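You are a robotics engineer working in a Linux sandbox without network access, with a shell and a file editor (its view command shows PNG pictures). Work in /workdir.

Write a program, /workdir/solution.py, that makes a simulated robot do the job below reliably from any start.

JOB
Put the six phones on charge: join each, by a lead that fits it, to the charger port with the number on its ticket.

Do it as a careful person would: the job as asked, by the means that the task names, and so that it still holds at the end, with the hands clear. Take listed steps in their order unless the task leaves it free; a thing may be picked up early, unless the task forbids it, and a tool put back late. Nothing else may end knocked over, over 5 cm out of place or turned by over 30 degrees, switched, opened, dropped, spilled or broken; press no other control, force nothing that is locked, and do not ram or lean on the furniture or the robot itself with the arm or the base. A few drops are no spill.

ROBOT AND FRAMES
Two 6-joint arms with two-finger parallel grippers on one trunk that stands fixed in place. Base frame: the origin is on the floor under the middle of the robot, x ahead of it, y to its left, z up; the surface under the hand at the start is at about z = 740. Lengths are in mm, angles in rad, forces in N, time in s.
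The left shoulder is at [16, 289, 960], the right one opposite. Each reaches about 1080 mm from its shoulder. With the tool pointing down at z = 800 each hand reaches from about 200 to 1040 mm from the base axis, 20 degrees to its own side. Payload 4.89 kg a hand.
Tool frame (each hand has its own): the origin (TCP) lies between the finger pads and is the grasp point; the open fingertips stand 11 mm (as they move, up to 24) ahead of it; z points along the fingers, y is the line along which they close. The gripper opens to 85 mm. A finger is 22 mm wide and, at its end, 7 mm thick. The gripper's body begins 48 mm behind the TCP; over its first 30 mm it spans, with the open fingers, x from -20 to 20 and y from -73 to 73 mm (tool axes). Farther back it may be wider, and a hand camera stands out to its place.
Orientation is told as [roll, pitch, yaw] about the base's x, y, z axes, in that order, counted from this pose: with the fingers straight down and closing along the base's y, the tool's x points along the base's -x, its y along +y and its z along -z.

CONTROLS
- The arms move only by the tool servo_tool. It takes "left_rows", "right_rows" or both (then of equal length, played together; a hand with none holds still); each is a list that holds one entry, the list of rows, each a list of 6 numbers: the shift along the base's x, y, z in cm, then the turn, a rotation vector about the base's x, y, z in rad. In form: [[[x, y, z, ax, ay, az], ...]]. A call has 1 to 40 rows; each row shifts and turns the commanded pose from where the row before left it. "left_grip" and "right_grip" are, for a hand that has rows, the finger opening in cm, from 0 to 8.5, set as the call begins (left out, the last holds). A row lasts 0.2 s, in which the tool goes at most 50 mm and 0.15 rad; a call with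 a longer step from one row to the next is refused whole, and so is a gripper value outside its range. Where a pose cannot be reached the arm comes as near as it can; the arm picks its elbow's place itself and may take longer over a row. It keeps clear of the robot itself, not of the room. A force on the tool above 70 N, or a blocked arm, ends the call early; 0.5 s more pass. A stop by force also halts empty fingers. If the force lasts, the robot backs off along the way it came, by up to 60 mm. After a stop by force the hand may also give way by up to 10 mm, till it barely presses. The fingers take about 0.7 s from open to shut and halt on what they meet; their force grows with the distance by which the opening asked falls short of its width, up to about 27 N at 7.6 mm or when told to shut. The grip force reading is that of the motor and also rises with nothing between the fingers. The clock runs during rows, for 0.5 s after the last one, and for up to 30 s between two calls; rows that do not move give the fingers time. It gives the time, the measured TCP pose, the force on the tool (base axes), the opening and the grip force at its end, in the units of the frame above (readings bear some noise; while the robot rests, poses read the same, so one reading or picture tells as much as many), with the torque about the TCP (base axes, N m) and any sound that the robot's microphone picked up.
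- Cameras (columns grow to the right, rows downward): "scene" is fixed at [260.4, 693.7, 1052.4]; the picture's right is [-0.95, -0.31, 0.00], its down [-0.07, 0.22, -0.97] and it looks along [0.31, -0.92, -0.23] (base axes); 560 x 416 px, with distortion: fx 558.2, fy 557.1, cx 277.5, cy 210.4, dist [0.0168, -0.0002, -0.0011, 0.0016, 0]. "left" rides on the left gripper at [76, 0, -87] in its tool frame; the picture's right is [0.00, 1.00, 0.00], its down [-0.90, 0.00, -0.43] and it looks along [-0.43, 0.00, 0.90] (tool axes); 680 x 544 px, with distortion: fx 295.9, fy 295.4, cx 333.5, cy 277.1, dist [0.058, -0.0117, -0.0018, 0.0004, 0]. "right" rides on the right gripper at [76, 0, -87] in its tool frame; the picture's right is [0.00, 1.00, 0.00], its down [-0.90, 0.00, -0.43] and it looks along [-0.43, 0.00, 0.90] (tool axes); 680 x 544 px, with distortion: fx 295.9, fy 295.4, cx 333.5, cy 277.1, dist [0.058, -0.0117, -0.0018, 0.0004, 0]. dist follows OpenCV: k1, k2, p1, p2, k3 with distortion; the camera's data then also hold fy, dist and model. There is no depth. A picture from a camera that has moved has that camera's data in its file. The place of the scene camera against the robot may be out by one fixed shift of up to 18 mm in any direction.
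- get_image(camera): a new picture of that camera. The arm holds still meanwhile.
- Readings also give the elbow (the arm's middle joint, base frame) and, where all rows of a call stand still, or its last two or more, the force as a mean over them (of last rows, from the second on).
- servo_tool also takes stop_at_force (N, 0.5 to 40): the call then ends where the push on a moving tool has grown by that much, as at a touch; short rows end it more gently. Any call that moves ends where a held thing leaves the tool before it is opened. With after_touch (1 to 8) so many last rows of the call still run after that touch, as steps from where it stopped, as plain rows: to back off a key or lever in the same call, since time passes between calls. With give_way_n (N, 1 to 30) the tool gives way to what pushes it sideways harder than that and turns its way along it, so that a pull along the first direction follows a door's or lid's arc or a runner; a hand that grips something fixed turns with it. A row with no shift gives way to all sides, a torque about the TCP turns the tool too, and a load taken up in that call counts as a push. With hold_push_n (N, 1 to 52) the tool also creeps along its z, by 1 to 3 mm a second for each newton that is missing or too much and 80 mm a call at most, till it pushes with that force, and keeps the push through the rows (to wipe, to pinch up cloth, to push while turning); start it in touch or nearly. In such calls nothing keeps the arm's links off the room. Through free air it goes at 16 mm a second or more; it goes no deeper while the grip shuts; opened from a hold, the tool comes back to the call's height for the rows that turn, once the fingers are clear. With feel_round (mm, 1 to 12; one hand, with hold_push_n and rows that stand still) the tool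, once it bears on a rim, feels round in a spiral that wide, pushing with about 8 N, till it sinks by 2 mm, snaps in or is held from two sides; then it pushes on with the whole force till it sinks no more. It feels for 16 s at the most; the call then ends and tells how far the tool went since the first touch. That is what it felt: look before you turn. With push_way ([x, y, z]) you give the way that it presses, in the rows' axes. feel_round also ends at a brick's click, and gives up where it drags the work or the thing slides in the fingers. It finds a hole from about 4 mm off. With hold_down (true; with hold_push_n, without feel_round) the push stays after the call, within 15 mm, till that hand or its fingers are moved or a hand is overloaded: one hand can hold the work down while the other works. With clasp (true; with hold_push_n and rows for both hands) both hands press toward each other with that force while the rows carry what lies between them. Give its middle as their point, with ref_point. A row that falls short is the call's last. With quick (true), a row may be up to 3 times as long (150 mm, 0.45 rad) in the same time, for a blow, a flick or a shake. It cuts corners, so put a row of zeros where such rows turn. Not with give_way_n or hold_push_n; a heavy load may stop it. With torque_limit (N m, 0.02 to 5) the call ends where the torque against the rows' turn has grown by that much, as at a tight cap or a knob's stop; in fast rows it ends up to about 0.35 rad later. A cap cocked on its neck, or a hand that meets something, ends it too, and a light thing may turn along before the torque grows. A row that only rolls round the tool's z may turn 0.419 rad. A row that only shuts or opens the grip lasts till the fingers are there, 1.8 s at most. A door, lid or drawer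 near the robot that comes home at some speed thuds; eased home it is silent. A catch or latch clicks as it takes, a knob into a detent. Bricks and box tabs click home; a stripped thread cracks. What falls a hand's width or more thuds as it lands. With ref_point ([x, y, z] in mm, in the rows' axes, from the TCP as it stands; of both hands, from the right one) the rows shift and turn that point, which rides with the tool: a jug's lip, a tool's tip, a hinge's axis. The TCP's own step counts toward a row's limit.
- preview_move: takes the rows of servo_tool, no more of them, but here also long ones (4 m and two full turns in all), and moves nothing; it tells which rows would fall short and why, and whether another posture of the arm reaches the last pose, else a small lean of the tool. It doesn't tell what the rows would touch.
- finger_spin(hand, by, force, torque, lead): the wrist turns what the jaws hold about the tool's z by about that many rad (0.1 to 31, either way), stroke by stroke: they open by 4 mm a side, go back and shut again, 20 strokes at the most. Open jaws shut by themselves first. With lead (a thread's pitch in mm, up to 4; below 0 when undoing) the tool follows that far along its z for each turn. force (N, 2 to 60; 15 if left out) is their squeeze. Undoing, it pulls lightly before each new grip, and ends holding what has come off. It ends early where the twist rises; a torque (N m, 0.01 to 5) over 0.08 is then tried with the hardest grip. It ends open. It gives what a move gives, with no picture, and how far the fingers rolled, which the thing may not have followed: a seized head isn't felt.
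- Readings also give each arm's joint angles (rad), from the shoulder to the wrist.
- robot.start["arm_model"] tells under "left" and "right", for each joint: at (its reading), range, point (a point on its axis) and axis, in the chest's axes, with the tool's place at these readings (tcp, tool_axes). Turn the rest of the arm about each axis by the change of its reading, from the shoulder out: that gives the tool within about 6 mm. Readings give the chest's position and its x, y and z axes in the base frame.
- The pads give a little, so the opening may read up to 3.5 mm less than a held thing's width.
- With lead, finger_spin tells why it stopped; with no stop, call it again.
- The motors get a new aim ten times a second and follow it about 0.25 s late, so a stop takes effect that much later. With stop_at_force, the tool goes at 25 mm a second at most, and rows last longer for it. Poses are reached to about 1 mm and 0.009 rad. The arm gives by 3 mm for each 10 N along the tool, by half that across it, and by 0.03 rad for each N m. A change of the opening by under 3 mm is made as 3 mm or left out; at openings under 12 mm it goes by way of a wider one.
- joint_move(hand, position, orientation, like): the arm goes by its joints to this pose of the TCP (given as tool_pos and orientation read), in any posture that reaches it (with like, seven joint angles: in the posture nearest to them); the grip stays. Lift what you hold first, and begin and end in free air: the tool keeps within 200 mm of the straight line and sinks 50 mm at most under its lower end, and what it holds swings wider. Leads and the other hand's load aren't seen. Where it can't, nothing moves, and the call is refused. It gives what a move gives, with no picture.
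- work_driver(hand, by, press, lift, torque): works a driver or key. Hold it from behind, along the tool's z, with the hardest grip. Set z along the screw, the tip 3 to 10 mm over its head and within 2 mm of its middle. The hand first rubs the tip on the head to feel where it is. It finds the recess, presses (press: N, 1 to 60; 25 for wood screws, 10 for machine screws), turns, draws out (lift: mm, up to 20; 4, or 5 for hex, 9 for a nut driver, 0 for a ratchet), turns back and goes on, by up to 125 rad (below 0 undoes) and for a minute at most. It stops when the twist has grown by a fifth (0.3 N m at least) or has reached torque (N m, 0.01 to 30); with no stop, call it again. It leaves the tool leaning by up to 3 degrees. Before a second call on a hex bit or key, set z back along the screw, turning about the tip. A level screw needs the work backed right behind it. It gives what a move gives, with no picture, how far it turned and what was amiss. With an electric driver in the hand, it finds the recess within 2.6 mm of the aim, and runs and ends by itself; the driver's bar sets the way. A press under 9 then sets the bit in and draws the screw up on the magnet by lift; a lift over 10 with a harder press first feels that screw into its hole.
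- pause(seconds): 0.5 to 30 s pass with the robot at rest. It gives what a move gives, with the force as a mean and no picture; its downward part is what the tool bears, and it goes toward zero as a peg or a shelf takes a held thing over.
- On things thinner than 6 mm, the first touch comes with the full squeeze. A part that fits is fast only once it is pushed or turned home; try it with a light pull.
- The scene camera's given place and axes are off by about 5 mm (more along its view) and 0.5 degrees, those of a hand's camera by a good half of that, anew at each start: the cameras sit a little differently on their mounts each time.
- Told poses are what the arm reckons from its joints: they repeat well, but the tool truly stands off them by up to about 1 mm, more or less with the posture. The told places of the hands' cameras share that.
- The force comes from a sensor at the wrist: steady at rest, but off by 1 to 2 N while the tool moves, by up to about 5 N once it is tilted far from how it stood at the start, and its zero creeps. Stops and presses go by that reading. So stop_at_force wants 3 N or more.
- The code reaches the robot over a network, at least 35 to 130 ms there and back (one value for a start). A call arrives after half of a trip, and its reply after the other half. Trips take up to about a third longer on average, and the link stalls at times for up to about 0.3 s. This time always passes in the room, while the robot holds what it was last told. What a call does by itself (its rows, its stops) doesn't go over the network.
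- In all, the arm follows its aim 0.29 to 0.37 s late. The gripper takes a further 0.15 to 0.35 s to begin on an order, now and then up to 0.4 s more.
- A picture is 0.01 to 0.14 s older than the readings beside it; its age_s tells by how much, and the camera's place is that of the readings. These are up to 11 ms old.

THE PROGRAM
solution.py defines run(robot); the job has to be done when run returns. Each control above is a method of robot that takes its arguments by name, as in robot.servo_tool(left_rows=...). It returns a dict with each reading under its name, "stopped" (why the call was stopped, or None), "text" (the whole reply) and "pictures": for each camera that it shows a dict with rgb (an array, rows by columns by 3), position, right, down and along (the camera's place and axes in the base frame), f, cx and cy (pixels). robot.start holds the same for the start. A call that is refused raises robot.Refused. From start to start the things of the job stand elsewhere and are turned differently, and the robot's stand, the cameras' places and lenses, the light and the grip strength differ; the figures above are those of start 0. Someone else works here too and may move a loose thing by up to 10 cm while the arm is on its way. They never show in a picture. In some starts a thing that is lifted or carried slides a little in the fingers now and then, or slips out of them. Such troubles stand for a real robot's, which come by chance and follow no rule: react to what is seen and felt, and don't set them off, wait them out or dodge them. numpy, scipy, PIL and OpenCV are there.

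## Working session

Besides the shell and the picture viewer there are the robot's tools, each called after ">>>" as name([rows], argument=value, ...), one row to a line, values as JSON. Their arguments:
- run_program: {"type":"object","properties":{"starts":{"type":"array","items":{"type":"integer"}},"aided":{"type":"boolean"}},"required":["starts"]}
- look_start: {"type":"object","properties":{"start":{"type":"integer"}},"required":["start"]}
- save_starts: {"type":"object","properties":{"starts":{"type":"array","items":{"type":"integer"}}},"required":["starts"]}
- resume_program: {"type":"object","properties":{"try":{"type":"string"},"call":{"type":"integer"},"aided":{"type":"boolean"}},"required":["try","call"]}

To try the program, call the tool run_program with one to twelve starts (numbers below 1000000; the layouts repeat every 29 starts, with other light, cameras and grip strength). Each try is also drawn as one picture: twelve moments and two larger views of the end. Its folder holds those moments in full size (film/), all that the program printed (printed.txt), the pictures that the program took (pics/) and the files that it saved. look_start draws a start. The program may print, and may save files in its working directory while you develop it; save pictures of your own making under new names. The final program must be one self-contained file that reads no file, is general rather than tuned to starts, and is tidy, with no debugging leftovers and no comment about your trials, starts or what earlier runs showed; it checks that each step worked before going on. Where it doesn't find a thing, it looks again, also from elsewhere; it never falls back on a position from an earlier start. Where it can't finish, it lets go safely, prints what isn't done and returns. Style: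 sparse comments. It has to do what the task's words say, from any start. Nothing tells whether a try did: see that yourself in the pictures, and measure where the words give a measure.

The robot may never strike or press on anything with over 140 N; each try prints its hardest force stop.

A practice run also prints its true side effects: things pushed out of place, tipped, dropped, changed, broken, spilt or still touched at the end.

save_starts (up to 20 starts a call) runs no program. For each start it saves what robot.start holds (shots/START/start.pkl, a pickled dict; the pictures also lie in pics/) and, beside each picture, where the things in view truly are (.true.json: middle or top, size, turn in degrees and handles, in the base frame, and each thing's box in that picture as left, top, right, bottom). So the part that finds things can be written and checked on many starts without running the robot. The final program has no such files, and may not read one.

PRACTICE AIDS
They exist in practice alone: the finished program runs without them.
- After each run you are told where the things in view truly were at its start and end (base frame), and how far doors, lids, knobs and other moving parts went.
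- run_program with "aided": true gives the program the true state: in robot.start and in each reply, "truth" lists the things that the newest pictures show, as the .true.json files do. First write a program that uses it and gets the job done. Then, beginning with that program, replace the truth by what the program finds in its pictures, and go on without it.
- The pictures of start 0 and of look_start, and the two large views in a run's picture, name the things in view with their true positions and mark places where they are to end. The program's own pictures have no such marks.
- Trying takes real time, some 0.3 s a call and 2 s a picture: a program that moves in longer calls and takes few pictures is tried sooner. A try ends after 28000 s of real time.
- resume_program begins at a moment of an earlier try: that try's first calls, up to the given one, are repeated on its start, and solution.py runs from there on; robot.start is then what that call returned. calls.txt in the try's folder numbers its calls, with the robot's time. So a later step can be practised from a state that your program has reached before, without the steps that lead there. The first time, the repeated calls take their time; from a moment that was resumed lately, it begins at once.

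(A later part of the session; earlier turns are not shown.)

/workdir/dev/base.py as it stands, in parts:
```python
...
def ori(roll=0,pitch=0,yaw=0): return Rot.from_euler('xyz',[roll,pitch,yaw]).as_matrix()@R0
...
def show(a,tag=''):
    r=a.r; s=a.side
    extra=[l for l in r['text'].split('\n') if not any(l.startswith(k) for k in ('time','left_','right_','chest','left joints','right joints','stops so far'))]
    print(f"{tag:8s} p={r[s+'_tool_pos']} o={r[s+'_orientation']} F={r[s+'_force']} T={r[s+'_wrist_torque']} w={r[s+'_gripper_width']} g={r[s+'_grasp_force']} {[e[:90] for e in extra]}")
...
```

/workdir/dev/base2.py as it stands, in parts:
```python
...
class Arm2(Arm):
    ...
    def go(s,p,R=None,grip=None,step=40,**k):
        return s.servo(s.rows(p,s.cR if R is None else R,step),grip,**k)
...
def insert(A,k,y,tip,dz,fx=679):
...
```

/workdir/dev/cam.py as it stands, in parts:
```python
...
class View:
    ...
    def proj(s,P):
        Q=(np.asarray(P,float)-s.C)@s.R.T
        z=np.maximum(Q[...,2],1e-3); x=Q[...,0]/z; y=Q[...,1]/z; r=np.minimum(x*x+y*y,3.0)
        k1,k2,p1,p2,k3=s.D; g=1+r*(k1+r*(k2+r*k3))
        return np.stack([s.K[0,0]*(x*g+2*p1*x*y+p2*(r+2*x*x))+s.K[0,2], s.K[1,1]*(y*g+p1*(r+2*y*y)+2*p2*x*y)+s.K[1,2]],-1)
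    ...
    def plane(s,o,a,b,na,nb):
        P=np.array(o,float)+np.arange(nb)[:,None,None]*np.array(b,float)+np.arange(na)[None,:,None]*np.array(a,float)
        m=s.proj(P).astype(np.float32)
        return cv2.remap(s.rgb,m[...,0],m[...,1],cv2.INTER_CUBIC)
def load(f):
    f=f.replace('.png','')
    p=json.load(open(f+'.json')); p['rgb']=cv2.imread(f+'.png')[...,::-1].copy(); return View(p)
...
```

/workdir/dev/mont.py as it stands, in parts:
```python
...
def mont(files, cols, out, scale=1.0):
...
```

View /workdir/out/m1.png

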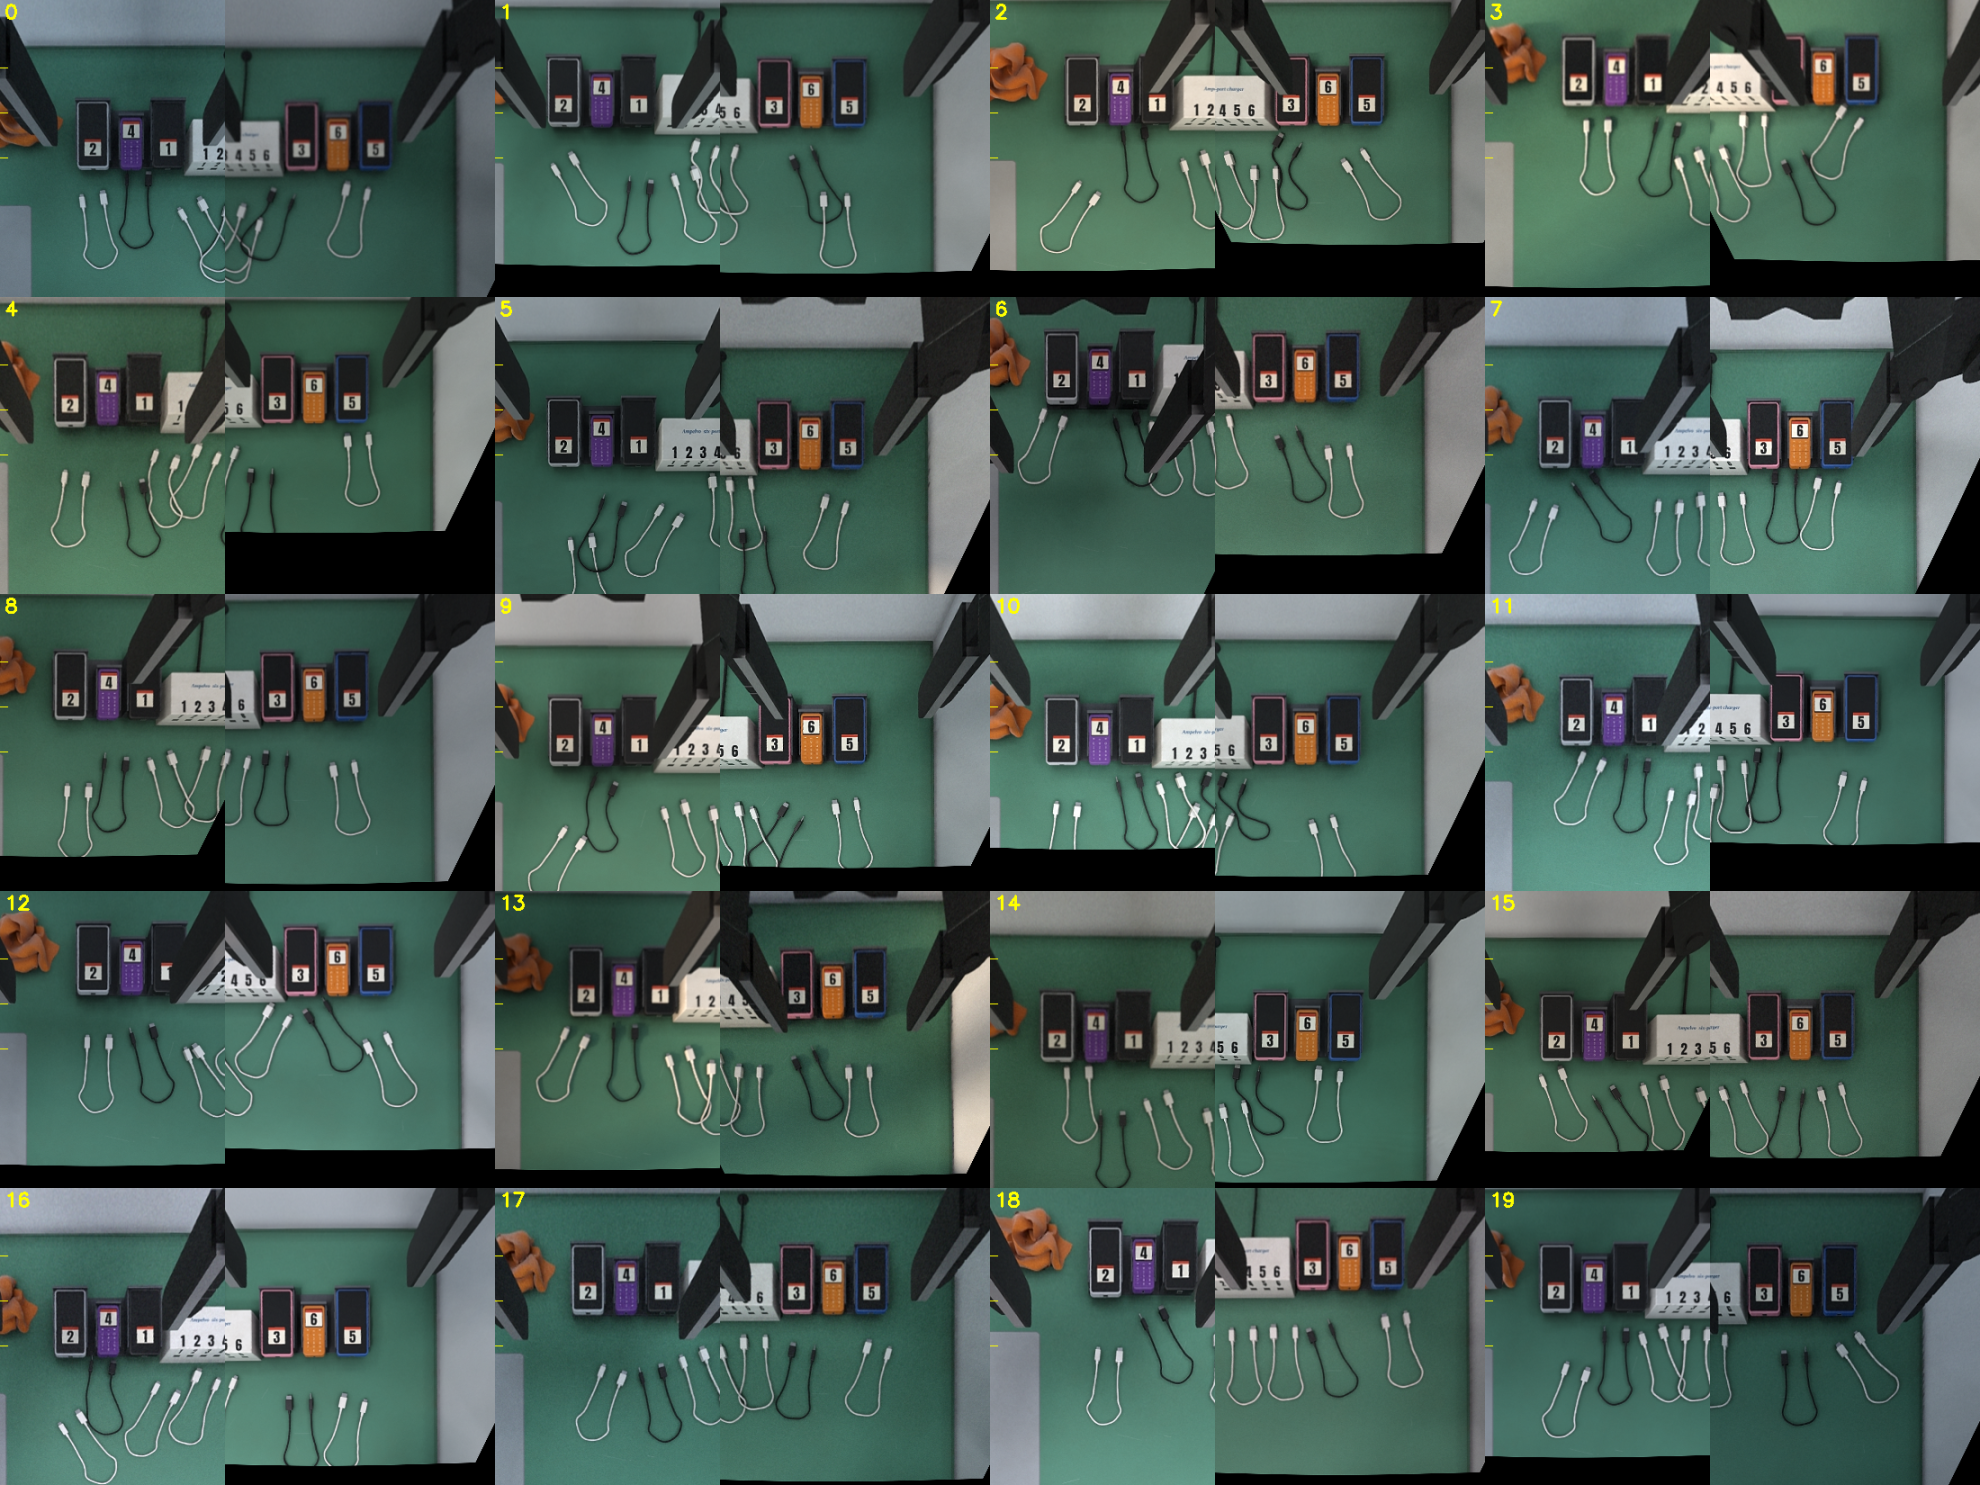

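```bash
cd /workdir; cat > dev/t2.py <<'E'
import sys,pickle; sys.path.insert(0,'dev')
from cam import *; from base import *
F={}
import subprocess
for s in range(29):
    T=[t for t in json.load(open(f'shots/{s}/pics/000_right.true.json'))['things'] if 'lead' in t['name']]
    c=np.array(T[-1]['corners'])[:,:2]; print(s,c[np.argsort(-c[:,0])[:2]].tolist(), T[-1]['centre'][:2],end=' | \n' if s%2 else ' | ')
d=pickle.load(open('shots/0/start.pkl','rb')); m=d['arm_model']['right']
def fk(m,q):
    R=np.eye(3); t=np.zeros(3); pts=[]; axs=[]
    for a,p,q0,q1 in zip(m['axis'],m['point'],m['at'],q):
        pts.append(R@p+t+[0,0,960]); axs.append(R@a)
        r=Rot.from_rotvec(np.array(a)*(q1-q0)).as_matrix(); t=t+R@(np.array(p)-r@p); R=R@r
    return np.array(pts),np.array(axs),R@m['tcp']+t+[0,0,960]
P,A,t=fk(m,[-0.588, -0.253, 0.0, 1.899, 1.646, 1.56, -0.593]); print(); print(P.round(),A[4].round(2),t)
v=load('shots/0/pics/000_right'); im=v.plane([1050,-400,740],[0,-1,0],[-1,0,0],350,700)
cv2.imwrite('out/a.png',np.rot90(im)[...,::-1])
print(im[400,225:260,1])
E
python3 dev/t2.py
cat > solution.py <<'E'
import sys,os,time
sys.path.insert(0,'/workdir/dev')
from base2 import *
def run(robot):
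    A=Arm2(robot,'right')
    print(robot.preview_move(right_rows=[[[-7,-24.4,0,0,0,0]]])['text'])
    A.go([450,-490,1100]); show(A)
    print(robot.preview_move(right_rows=[[[0,-6,0,0,0,0]]])['text'])
    A.go([450,-350,1100]); 
    L=Arm2(robot,'left')
    for th in (0,0.25,0.35,0.45):
      for x in (840,860,880):
        w=Rot.from_matrix(ori(0,-th,0)@L.R.T).as_rotvec()
        print(th,x,robot.preview_move(left_rows=[[list((np.array([x,-135,792])-L.p)/10)+list(w)]])['text'][:230])
E
```

```text
0 [[623.0, -368.0], [612.0, -419.0]] [541.0, -376.0] | 1 [[594.0, -329.0], [594.0, -386.0]] [515.0, -362.0] | 
2 [[701.0, -444.0], [672.0, -400.0]] [620.0, -465.0] | 3 [[808.0, -373.0], [780.0, -416.0]] [724.0, -359.0] | 
4 [[727.0, -434.0], [722.0, -383.0]] [646.0, -415.0] | 5 [[590.0, -331.0], [575.0, -381.0]] [506.0, -335.0] | 
6 [[703.0, -410.0], [696.0, -359.0]] [621.0, -395.0] | 7 [[634.0, -341.0], [623.0, -392.0]] [551.0, -350.0] | 
8 [[660.0, -402.0], [651.0, -351.0]] [578.0, -389.0] | 9 [[567.0, -406.0], [559.0, -354.0]] [485.0, -393.0] | 
10 [[528.0, -376.0], [513.0, -326.0]] [444.0, -373.0] | 11 [[622.0, -389.0], [610.0, -439.0]] [539.0, -396.0] | 
12 [[718.0, -475.0], [697.0, -427.0]] [635.0, -483.0] | 13 [[640.0, -438.0], [637.0, -386.0]] [560.0, -415.0] | 
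14 [[633.0, -330.0], [629.0, -382.0]] [552.0, -350.0] | 15 [[591.0, -407.0], [578.0, -357.0]] [508.0, -403.0] | 
16 [[557.0, -360.0], [545.0, -410.0]] [474.0, -367.0] | 17 [[692.0, -425.0], [677.0, -475.0]] [609.0, -428.0] | 
18 [[755.0, -543.0], [745.0, -492.0]] [672.0, -532.0] | 19 [[726.0, -453.0], [696.0, -411.0]] [648.0, -479.0] | 
20 [[705.0, -323.0], [686.0, -371.0]] [622.0, -318.0] | 21 [[687.0, -361.0], [671.0, -409.0]] [609.0, -349.0] | 
22 [[827.0, -490.0], [821.0, -439.0]] [746.0, -474.0] | 23 [[609.0, -355.0], [596.0, -406.0]] [526.0, -361.0] | 
24 [[527.0, -383.0], [510.0, -432.0]] [443.0, -382.0] | 25 [[709.0, -407.0], [688.0, -359.0]] [626.0, -415.0] | 
26 [[709.0, -337.0], [696.0, -387.0]] [626.0, -344.0] | 27 [[595.0, -344.0], [593.0, -396.0]] [515.0, -367.0] | 
28 [[644.0, -363.0], [635.0, -312.0]] [562.0, -350.0] | 
[[  60. -420.  960.]
 [ 137. -305.  960.]
 [ 137. -305.  960.]
 [ -25. -355. 1371.]
 [ 301. -572. 1342.]
 [ 371. -466. 1342.]
 [ 455. -521. 1242.]] [-0.55 -0.83  0.  ] [ 455.7541882  -519.6549543  1099.96749036]
[49 49 48 49 50 51 49 46 43 42 39 36 34 35 36 37 38 41 47 52 55 56 58 61
 64 67 68 71 74 76 79 81 84 84 83]
```

>>> run_program(starts=[0])

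```text
start 0: the program ran to its end; ended at 4 s after 16 calls; force stops 0; side effects: none; picture: runs/013_start0/film.png
truly, at the start (base frame, mm): white charging lead middle [518.0, 188.0, 742.0]; wide plug middle [620.0, 176.0, 744.0], turned -82.0 degrees; small flat plug middle [612.0, 228.0, 744.0], turned -82.0 degrees; black charging lead middle [567.0, 97.0, 742.0]; wide plug middle [666.0, 68.0, 744.0], turned -92.0 degrees; round pin plug middle [670.0, 120.0, 744.0], turned -92.0 degrees; white charging lead middle [506.0, -86.0, 742.0]; wide plug middle [605.0, -63.0, 744.0], turned -62.0 degrees; small flat plug middle [582.0, -14.0, 744.0], turned -61.0 degrees; white charging lead middle [481.0, -106.0, 744.0]; wide plug middle [590.0, -120.0, 745.0], turned -107.0 degrees; small flat plug middle [556.0, -162.0, 744.0], turned -106.0 degrees; black charging lead middle [530.0, -173.0, 744.0]; wide plug middle [628.0, -191.0, 744.0], turned -112.0 degrees; round pin plug middle [611.0, -240.0, 744.0], turned -112.0 degrees; white charging lead middle [541.0, -376.0, 742.0]
truly, at the end (base frame, mm): white charging lead middle [518.0, 188.0, 742.0]; wide plug middle [620.0, 176.0, 744.0], turned -82.0 degrees; small flat plug middle [612.0, 228.0, 744.0], turned -82.0 degrees; black charging lead middle [567.0, 97.0, 742.0]; wide plug middle [666.0, 68.0, 744.0], turned -92.0 degrees; round pin plug middle [670.0, 120.0, 744.0], turned -92.0 degrees; white charging lead middle [506.0, -86.0, 742.0]; wide plug middle [605.0, -63.0, 744.0], turned -62.0 degrees; small flat plug middle [582.0, -14.0, 744.0], turned -61.0 degrees; white charging lead middle [481.0, -106.0, 744.0]; wide plug middle [590.0, -120.0, 745.0],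 turned -107.0 degrees; small flat plug middle [556.0, -162.0, 744.0], turned -106.0 degrees; black charging lead middle [530.0, -173.0, 744.0]; wide plug middle [628.0, -191.0, 744.0], turned -112.0 degrees; round pin plug middle [611.0, -240.0, 744.0], turned -112.0 degrees; white charging lead middle [541.0, -376.0, 742.0]
every row is in reach
         p=[449.5, -489.7, 1100.6] o=[0.002, -0.004, 0.002] F=[0.6, -0.1, -0.5] T=[0.01, 0.1, 0.0] w=85.2 g=0.0 []
every row is in reach
0 840 left hand would fall short: row 1 (row 1: joint 3 at its end (1 is at the shoulder); short by 43.0 mm and 0.0 rad; no clear posture reaches the last pose from here; it does with the tool turned by [-0.367, -0.367, 0.0] rad about t
0 860 left hand would fall short: row 1 (row 1: joint 3 at its end (1 is at the shoulder); short by 61.0 mm and 0.0 rad; no clear posture reaches the last pose from here; it does with the tool turned by [-0.367, -0.367, 0.0] rad about t
0 880 left hand would fall short: row 1 (row 1: joint 3 at its end (1 is at the shoulder); short by 83.0 mm and 0.0 rad; no clear posture reaches the last pose from here)
0.25 840 every row is in reach
0.25 860 every row is in reach
0.25 880 left hand would fall short: row 1 (row 1: joint 3 at its end (1 is at the shoulder); short by 24.0 mm and 0.017 rad; no clear posture reaches the last pose from here; it does with the tool turned by [-0.367, -0.367, -0.087] rad ab
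0.35 840 every row is in reach
0.35 860 every row is in reach
0.35 880 every row is in reach
0.45 840 every row is in reach
0.45 860 every row is in reach
0.45 880 every row is in reach
```

```bash
cd /workdir; cat > dev/t3.py <<'E'
import sys,pickle; sys.path.insert(0,'dev')
from cam import *; from base import *; from mont import mont
ims=[]
for s,c in [(1,'left'),(4,'right'),(7,'left')]:
    d=pickle.load(open(f'shots/{s}/start.pkl','rb')); v=View(d['pictures'][c]); p=np.array(d[c+'_tool_pos']); R=ori(*d[c+'_orientation']); w=d[c+'_gripper_width']/2
    x0,y0,S=130,300,3
    im=cv2.resize((255*(v.rgb[y0:y0+190,x0:x0+420]/255)**0.6).astype(np.uint8),None,fx=S,fy=S,interpolation=cv2.INTER_CUBIC)[...,::-1].copy()
    for sg in (1,-1):
        for P in [(11,w,11),(-11,w,11),(11,w,-26.5),(-11,w,-26.5),(11,w+7,11)]:
            uv=(v.proj(p+R@(np.array(P)*[1,sg,1]))-[x0,y0]+.5)*S-.5
            cv2.circle(im,tuple(int(round(a)) for a in uv),2,(0,0,255),-1)
    ims.append(im)
mont(ims,1,'out/a.png')
E
python3 dev/t3.py
```

```text
(no output)
```

View /workdir/out/a.png

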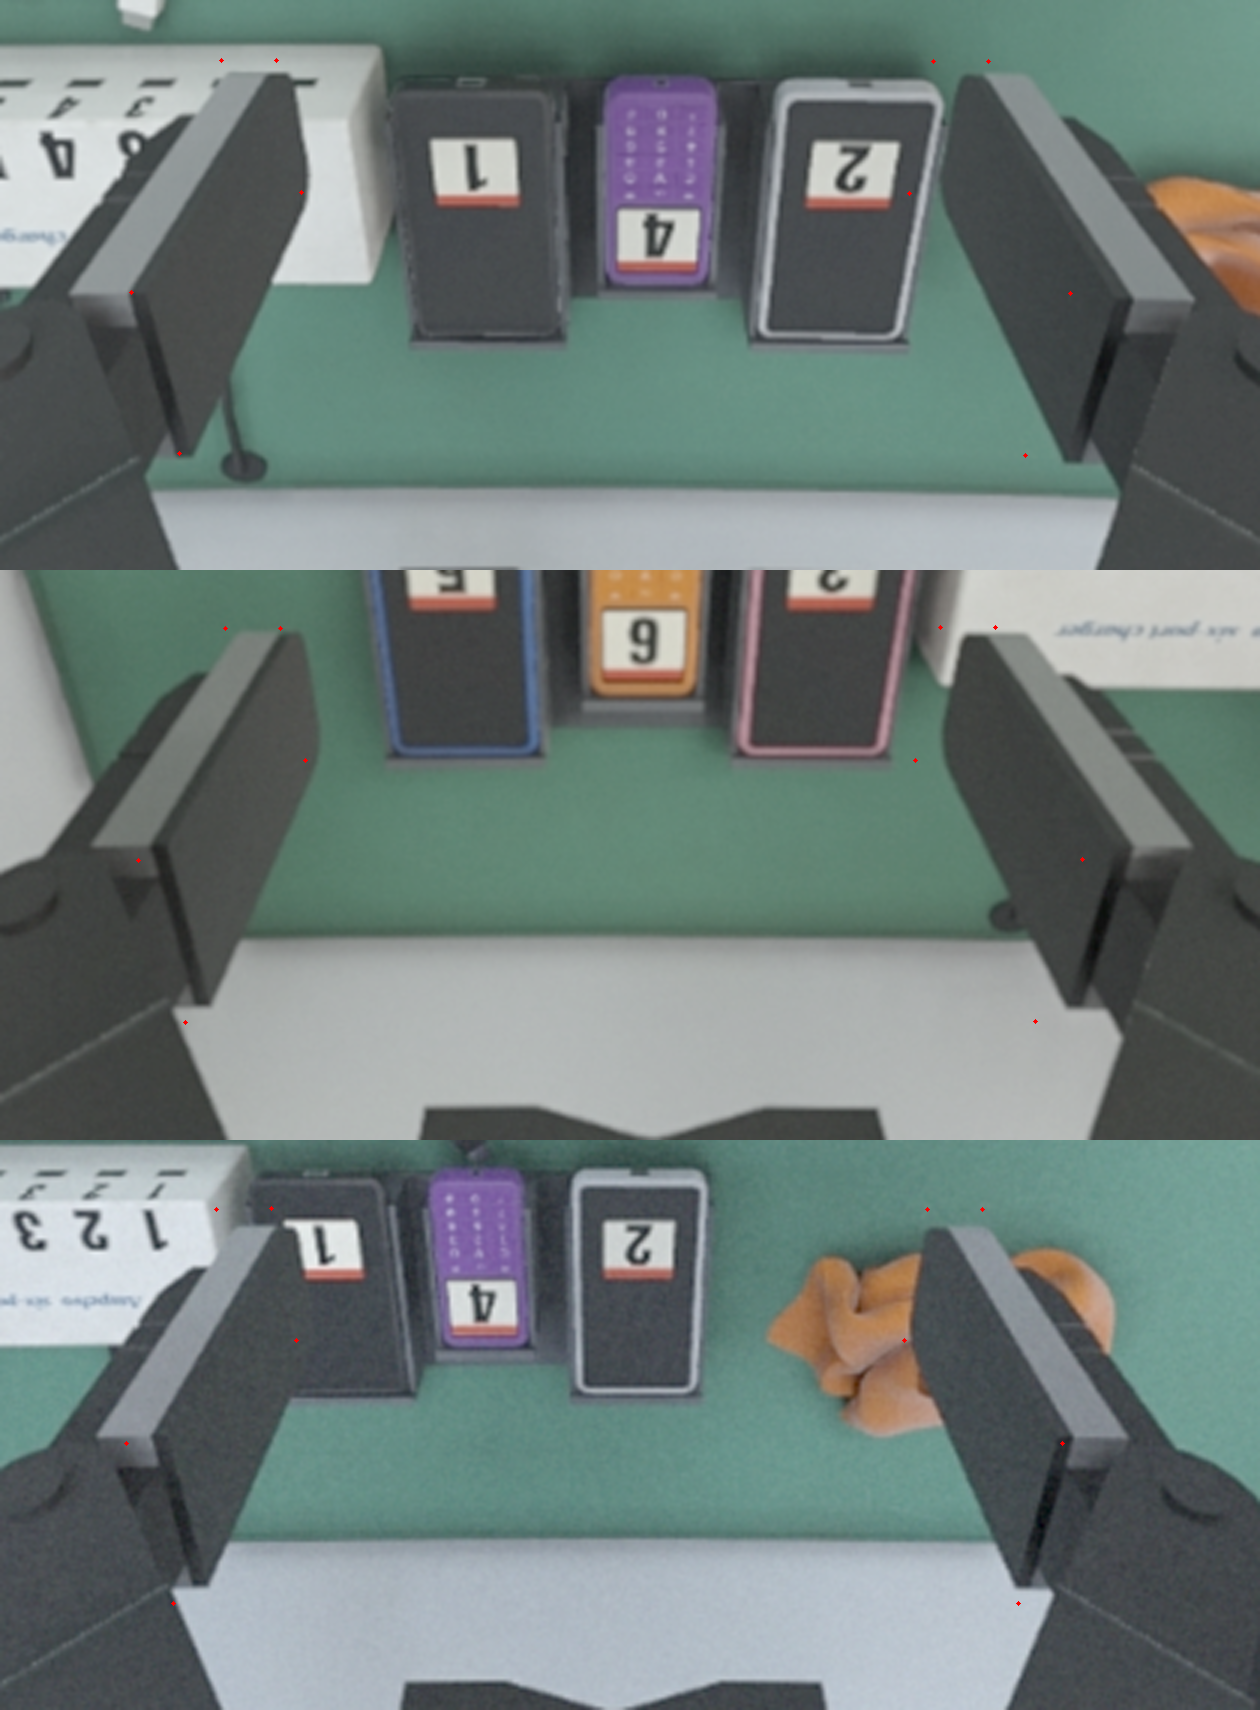

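```bash
cd /workdir; ls; ls dev runs out; cat dev/cam.py dev/base.py dev/base2.py dev/mont.py
```

```text
dev
out
pics
runs
shots
solution.py
start0
dev:
__pycache__
base.py
base2.py
cam.py
mont.py
t1.py
t2.py
t3.py

out:
a.png
m1.png
m2.png

runs:
002_start1
004_start0
005_start0
006_start0
007_start0
008_start0
009_start0
010_start0
011_start0
012_start0
013_start0
import json, cv2, numpy as np
class View:
    def __init__(s,p):
        s.rgb=p['rgb']; s.C=np.array(p['position'],float)
        R=np.array([p['right'],p['down'],p['along']],float); u,_,v=np.linalg.svd(R); s.R=u@v
        s.K=np.array([[p['f'],0,p['cx']],[0,p.get('fy',p['f']),p['cy']],[0,0,1]]); s.D=np.array(p['dist'],float)
    def proj(s,P):
        Q=(np.asarray(P,float)-s.C)@s.R.T
        z=np.maximum(Q[...,2],1e-3); x=Q[...,0]/z; y=Q[...,1]/z; r=np.minimum(x*x+y*y,3.0)
        k1,k2,p1,p2,k3=s.D; g=1+r*(k1+r*(k2+r*k3))
        return np.stack([s.K[0,0]*(x*g+2*p1*x*y+p2*(r+2*x*x))+s.K[0,2], s.K[1,1]*(y*g+p1*(r+2*y*y)+2*p2*x*y)+s.K[1,2]],-1)
    def ray(s,uv):
        n=cv2.undistortPointsIter(np.asarray(uv,float).reshape(-1,1,2),s.K,s.D,None,None,(3,30,1e-9)).reshape(-1,2)
        d=np.c_[n,np.ones(len(n))]@s.R
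        return d/np.linalg.norm(d,axis=1)[:,None]
    def hit(s,uv,axis,val):
        d=s.ray(uv); return s.C+d*((val-s.C[axis])/d[:,axis])[:,None]
    def plane(s,o,a,b,na,nb):
        P=np.array(o,float)+np.arange(nb)[:,None,None]*np.array(b,float)+np.arange(na)[None,:,None]*np.array(a,float)
        m=s.proj(P).astype(np.float32)
        return cv2.remap(s.rgb,m[...,0],m[...,1],cv2.INTER_CUBIC)
def load(f):
    f=f.replace('.png','')
    p=json.load(open(f+'.json')); p['rgb']=cv2.imread(f+'.png')[...,::-1].copy(); return View(p)
def tri(obs):
    A=np.zeros((3,3));b=np.zeros(3)
    for v,uv in obs:
        d=v.ray(uv)[0]; M=np.eye(3)-np.outer(d,d); A+=M; b+=M@v.C
    P=np.linalg.solve(A,b); return P.round(1),[np.round(v.proj(P)-uv,1).tolist() for v,uv in obs]
import time
import numpy as np
from scipy.spatial.transform import Rotation as Rot
R0=np.diag([-1.,1,-1])
def ori(roll=0,pitch=0,yaw=0): return Rot.from_euler('xyz',[roll,pitch,yaw]).as_matrix()@R0
class Arm:
    def __init__(s,robot,side):
        s.robot=robot; s.side=side; s.take(robot.start)
    def take(s,r):
        s.r=r; s.p=np.array(r[s.side+'_tool_pos']); s.R=ori(*r[s.side+'_orientation']); return r
    def rows(s,p,R,step=40,turn=0.12):
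        d=np.array(p)-s.p; w=Rot.from_matrix(R@s.R.T).as_rotvec()
        n=int(max(1,np.ceil(np.linalg.norm(d)/step),np.ceil(np.linalg.norm(w)/turn)))
        return [list(d/n/10)+list(w/n)]*n
    def servo(s,rows,grip=None,**k):
        k[s.side+'_rows']=[[[float(v) for v in r] for r in rows]]
        if grip is not None: k[s.side+'_grip']=grip/10
        return s.take(s.robot.servo_tool(**k))
    def go(s,p,R=None,grip=None,step=40,**k):
        return s.servo(s.rows(p,s.R if R is None else R,step),grip,**k)
    def look(s):
        return s.robot.get_image(camera=s.side)
def show(a,tag=''):
    r=a.r; s=a.side
    extra=[l for l in r['text'].split('\n') if not any(l.startswith(k) for k in ('time','left_','right_','chest','left joints','right joints','stops so far'))]
    print(f"{tag:8s} p={r[s+'_tool_pos']} o={r[s+'_orientation']} F={r[s+'_force']} T={r[s+'_wrist_torque']} w={r[s+'_gripper_width']} g={r[s+'_grasp_force']} {[e[:90] for e in extra]}")
def plugs(r,n=10):
    print('   ',[(t['name'][:5],t['centre'],t.get('yaw'),t.get('tilt')) for t in r['truth'] if 'plug' in t['name']][:n])
Z=[0]*6
from base import *
class Arm2(Arm):
    def __init__(s,robot,side):
        super().__init__(robot,side); s.cp=s.p.copy(); s.cR=s.R.copy()
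    def rows(s,p,R,step=40,turn=0.12):
        d=np.array(p)-s.cp; w=Rot.from_matrix(R@s.cR.T).as_rotvec()
        n=int(max(1,np.ceil(np.linalg.norm(d)/step),np.ceil(np.linalg.norm(w)/turn)))
        return [list(d/n/10)+list(w/n)]*n
    def servo(s,rows,grip=None,**k):
        r=super().servo(rows,grip,**k)
        if r['stopped']:
            s.cp=s.p.copy(); s.cR=s.R.copy()
        else:
            for q in rows:
                s.cp=s.cp+np.array(q[:3])*10; s.cR=Rot.from_rotvec(q[3:]).as_matrix()@s.cR
        return r
    def go(s,p,R=None,grip=None,step=40,**k):
        return s.servo(s.rows(p,s.cR if R is None else R,step),grip,**k)
def near(r,kind,xy):
    c=[t for t in r['truth'] if t['name'].startswith(kind) and 'plug' in t['name']]
    return min(c,key=lambda t:np.hypot(t['centre'][0]-xy[0],t['centre'][1]-xy[1]))
LEN=dict(w=44,s=42,r=49); WID=dict(w=16,s=12,r=9)
def pick(A,t,back=3):
    k=t['name'][0]; a=np.radians(t['yaw']+90); u=np.array([np.cos(a),np.sin(a),0]); c=np.array(t['centre'])
    g=c-back*u; R=ori(0,0,a)
    A.go([A.cp[0],A.cp[1],830]); A.go([g[0],g[1],830],R,WID[k]+10); A.go([g[0],g[1],765],R,step=25); show(A,'down')
    A.servo([Z],0); show(A,'grip')
    A.go([g[0]-10,g[1],800],R,step=15)
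    return LEN[k]/2+back, c[2]-765 if False else -25+dict(w=4.5,s=4,r=4.5)[k]
def insert(A,k,y,tip,dz,fx=679):
    A.go([fx-tip-25,y,800],ori(),step=20)
    A.go([fx-tip-6,y,772.0-dz],ori(),step=15); show(A,'pre'); plugs(A.look(),6)
    for i in range(10):
        A.servo([[0.15,0,0,0,0,0]]*2); show(A,f'in{i}')
        if 'snap' in A.r['text'] or A.r[A.side+'_force'][0]<-32: break
    A.go([A.p[0],A.cp[1],A.cp[2]],step=3); show(A,'relax')
    A.servo([Z,Z],WID[k]+6); show(A,'open')
    A.go(A.cp+[0,0,35],step=15); show(A,'up'); r=A.look(); plugs(r,6); return r
import sys, cv2, numpy as np
def mont(files, cols, out, scale=1.0):
    ims=[cv2.imread(f) if isinstance(f,str) else f for f in files]
    h=max(i.shape[0] for i in ims); w=max(i.shape[1] for i in ims)
    rows=(len(ims)+cols-1)//cols
    M=np.zeros((rows*h,cols*w,3),np.uint8)
    for k,i in enumerate(ims):
        if i.ndim==2: i=cv2.cvtColor(i,cv2.COLOR_GRAY2BGR)
        M[k//cols*h:k//cols*h+i.shape[0],k%cols*w:k%cols*w+i.shape[1]]=i
    if scale!=1: M=cv2.resize(M,None,fx=scale,fy=scale,interpolation=cv2.INTER_AREA if scale<1 else cv2.INTER_CUBIC)
    cv2.imwrite(out,M)
if __name__=='__main__':
    mont(sys.argv[4:],int(sys.argv[2]),sys.argv[1],float(sys.argv[3]))
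```

View /workdir/start0/pics/000_left.png

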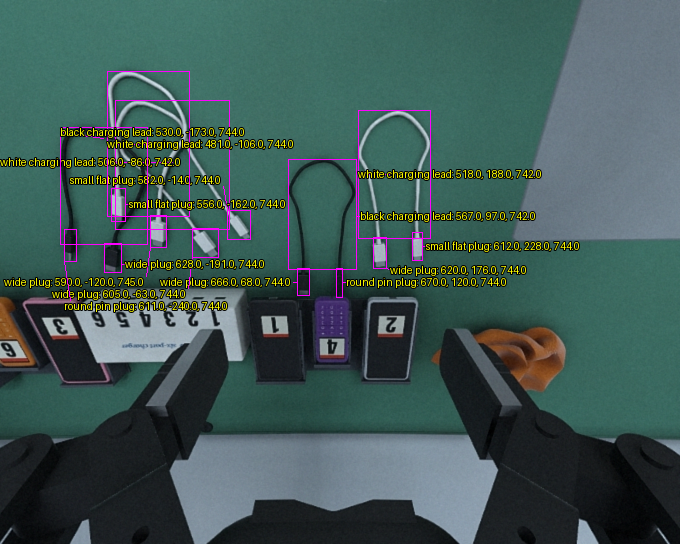

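View /workdir/start0/pics/000_scene.png

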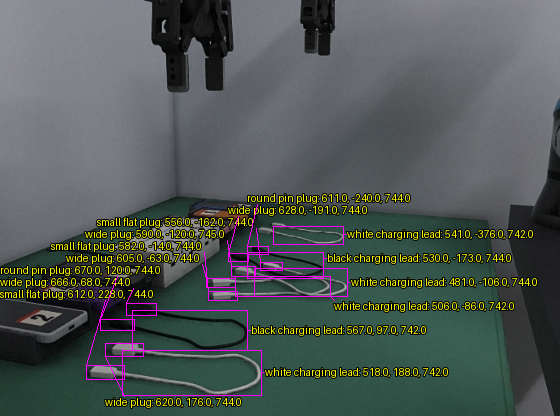

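```bash
cd /workdir; ls runs/004_start0/pics | grep png | head -50; cat dev/t3.py; python3 dev/mont.py out/m1.png 4 0.6 $(for i in 0 1 2 3 4 5 6 7 8 9 10 11; do echo shots/$i/pics/000_left.png; done); cat shots/0/pics/000_left.true.json | head -c 3000
```

```text
000_left.png
000_right.png
000_scene.png
004_left.png
006_left.png
008_left.png
010_left.png
013_left.png
015_left.png
017_left.png
019_left.png
022_left.png
024_left.png
027_left.png
029_left.png
import sys,pickle; sys.path.insert(0,'dev')
from cam import *; from base import *; from mont import mont
ims=[]
for s,c in [(1,'left'),(4,'right'),(7,'left')]:
    d=pickle.load(open(f'shots/{s}/start.pkl','rb')); v=View(d['pictures'][c]); p=np.array(d[c+'_tool_pos']); R=ori(*d[c+'_orientation']); w=d[c+'_gripper_width']/2
    x0,y0,S=130,300,3
    im=cv2.resize((255*(v.rgb[y0:y0+190,x0:x0+420]/255)**0.6).astype(np.uint8),None,fx=S,fy=S,interpolation=cv2.INTER_CUBIC)[...,::-1].copy()
    for sg in (1,-1):
        for P in [(11,w,11),(-11,w,11),(11,w,-26.5),(-11,w,-26.5),(11,w+7,11)]:
            uv=(v.proj(p+R@(np.array(P)*[1,sg,1]))-[x0,y0]+.5)*S-.5
            cv2.circle(im,tuple(int(round(a)) for a in uv),2,(0,0,255),-1)
    ims.append(im)
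mont(ims,1,'out/a.png')
{"time_s": 0.0, "things": [{"name": "white charging lead", "centre": [518.0, 188.0, 742.0], "corners": [[459.0, 204.0, 742.0], [469.0, 154.0, 742.0], [600.0, 174.0, 744.0], [593.0, 225.0, 744.0]], "top_z": 744.0, "box": [358, 110, 430, 238]}, {"name": "wide plug", "centre": [620.0, 176.0, 744.0], "size": [16.0, 9.0, 44.0], "yaw": -82.0, "tilt": 90, "foot_top_z": [740.0, 749.0], "box": [373, 237, 386, 268]}, {"name": "small flat plug", "centre": [612.0, 228.0, 744.0], "size": [12.0, 8.0, 42.0], "yaw": -82.0, "tilt": 90, "foot_top_z": [740.0, 748.0], "box": [412, 232, 422, 260]}, {"name": "black charging lead", "centre": [567.0, 97.0, 742.0], "corners": [[511.0, 122.0, 742.0], [513.0, 72.0, 742.0], [646.0, 69.0, 744.0], [647.0, 121.0, 744.0]], "top_z": 744.0, "box": [288, 159, 356, 269]}, {"name": "wide plug", "centre": [666.0, 68.0, 744.0], "size": [16.0, 9.0, 44.0], "yaw": -92.0, "tilt": 90, "foot_top_z": [740.0, 749.0], "box": [297, 268, 309, 295]}, {"name": "round pin plug", "centre": [670.0, 120.0, 744.0], "size": [9.0, 9.0, 49.0], "yaw": -92.0, "tilt": 90, "foot_top_z": [740.0, 749.0], "box": [336, 268, 342, 297]}, {"name": "white charging lead", "centre": [506.0, -86.0, 742.0], "corners": [[449.0, -86.0, 742.0], [471.0, -135.0, 742.0], [588.0, -72.0, 744.0], [565.0, -24.0, 744.0]], "top_z": 744.0, "box": [115, 100, 229, 229]}, {"name": "wide plug", "centre": [605.0, -63.0, 744.0], "size": [16.0, 9.0, 44.0], "yaw": -62.0, "tilt": 90, "foot_top_z": [740.0, 749.0], "box": [192, 228, 218, 257]}, {"name": "small flat plug", "centre": [582.0, -14.0, 744.0], "size": [12.0, 8.0, 42.0], "yaw": -61.0, "tilt": 90, "foot_top_z": [740.0, 748.0], "box": [227, 210, 250, 239]}, {"name": "white charging lead", "centre": [481.0, -106.0, 744.0], "corners": [[420.0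, -114.0, 742.0], [538.0, -156.0, 744.0], [571.0, -114.0, 746.0], [458.0, -57.0, 745.0]], "top_z": 746.0, "box": [107, 71, 189, 216]}, {"name": "wide plug", "centre": [590.0, -120.0, 745.0], "size": [16.0, 9.0, 44.0], "yaw": -107.0, "tilt": 87, "foot_top_z": [739.0, 751.0], "box": [150, 215, 166, 247]}, {"name": "small flat plug", "centre": [556.0, -162.0, 744.0], "size": [12.0, 8.0, 42.0], "yaw": -106.0, "tilt": 90, "foot_top_z": [740.0, 748.0], "box": [111, 188, 125, 221]}, {"name": "black charging lead", "centre": [530.0, -173.0, 744.0], "corners": [[476.0, -188.0, 742.0], [590.0, -232.0, 744.0], [609.0, -184.0, 744.0], [503.0, -120.0, 747.0]], "top_z": 747.0, "box": [60, 127, 147, 244]}, {"name": "wide plug", "centre": [628.0, -191.0, 744.0], "size": [16.0, 9.0, 44.0], "yaw": -112.0, "tilt": 90, "foot_top_z": [740.0, 749.0], "box": [104, 243, 121, 272]}, {"name": "round pin plug", "centre": [611.0, -240.0, 744.0], "size": [9.0, 9.0, 49.0], "yaw": -112.0, "tilt": 90, "foot_top_z": [740.0, 749.0], "box": [64, 229, 76, 261]}, {"name": "white charging lead", "centre": [541.0, -376.0, 742.0], "corners": [[487.0, -399.0, 742.0], [612.0, -419.0, 744.0], [623.0, -368.0, 744.0], [503.0, -333.0, 742.0]], "t
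```

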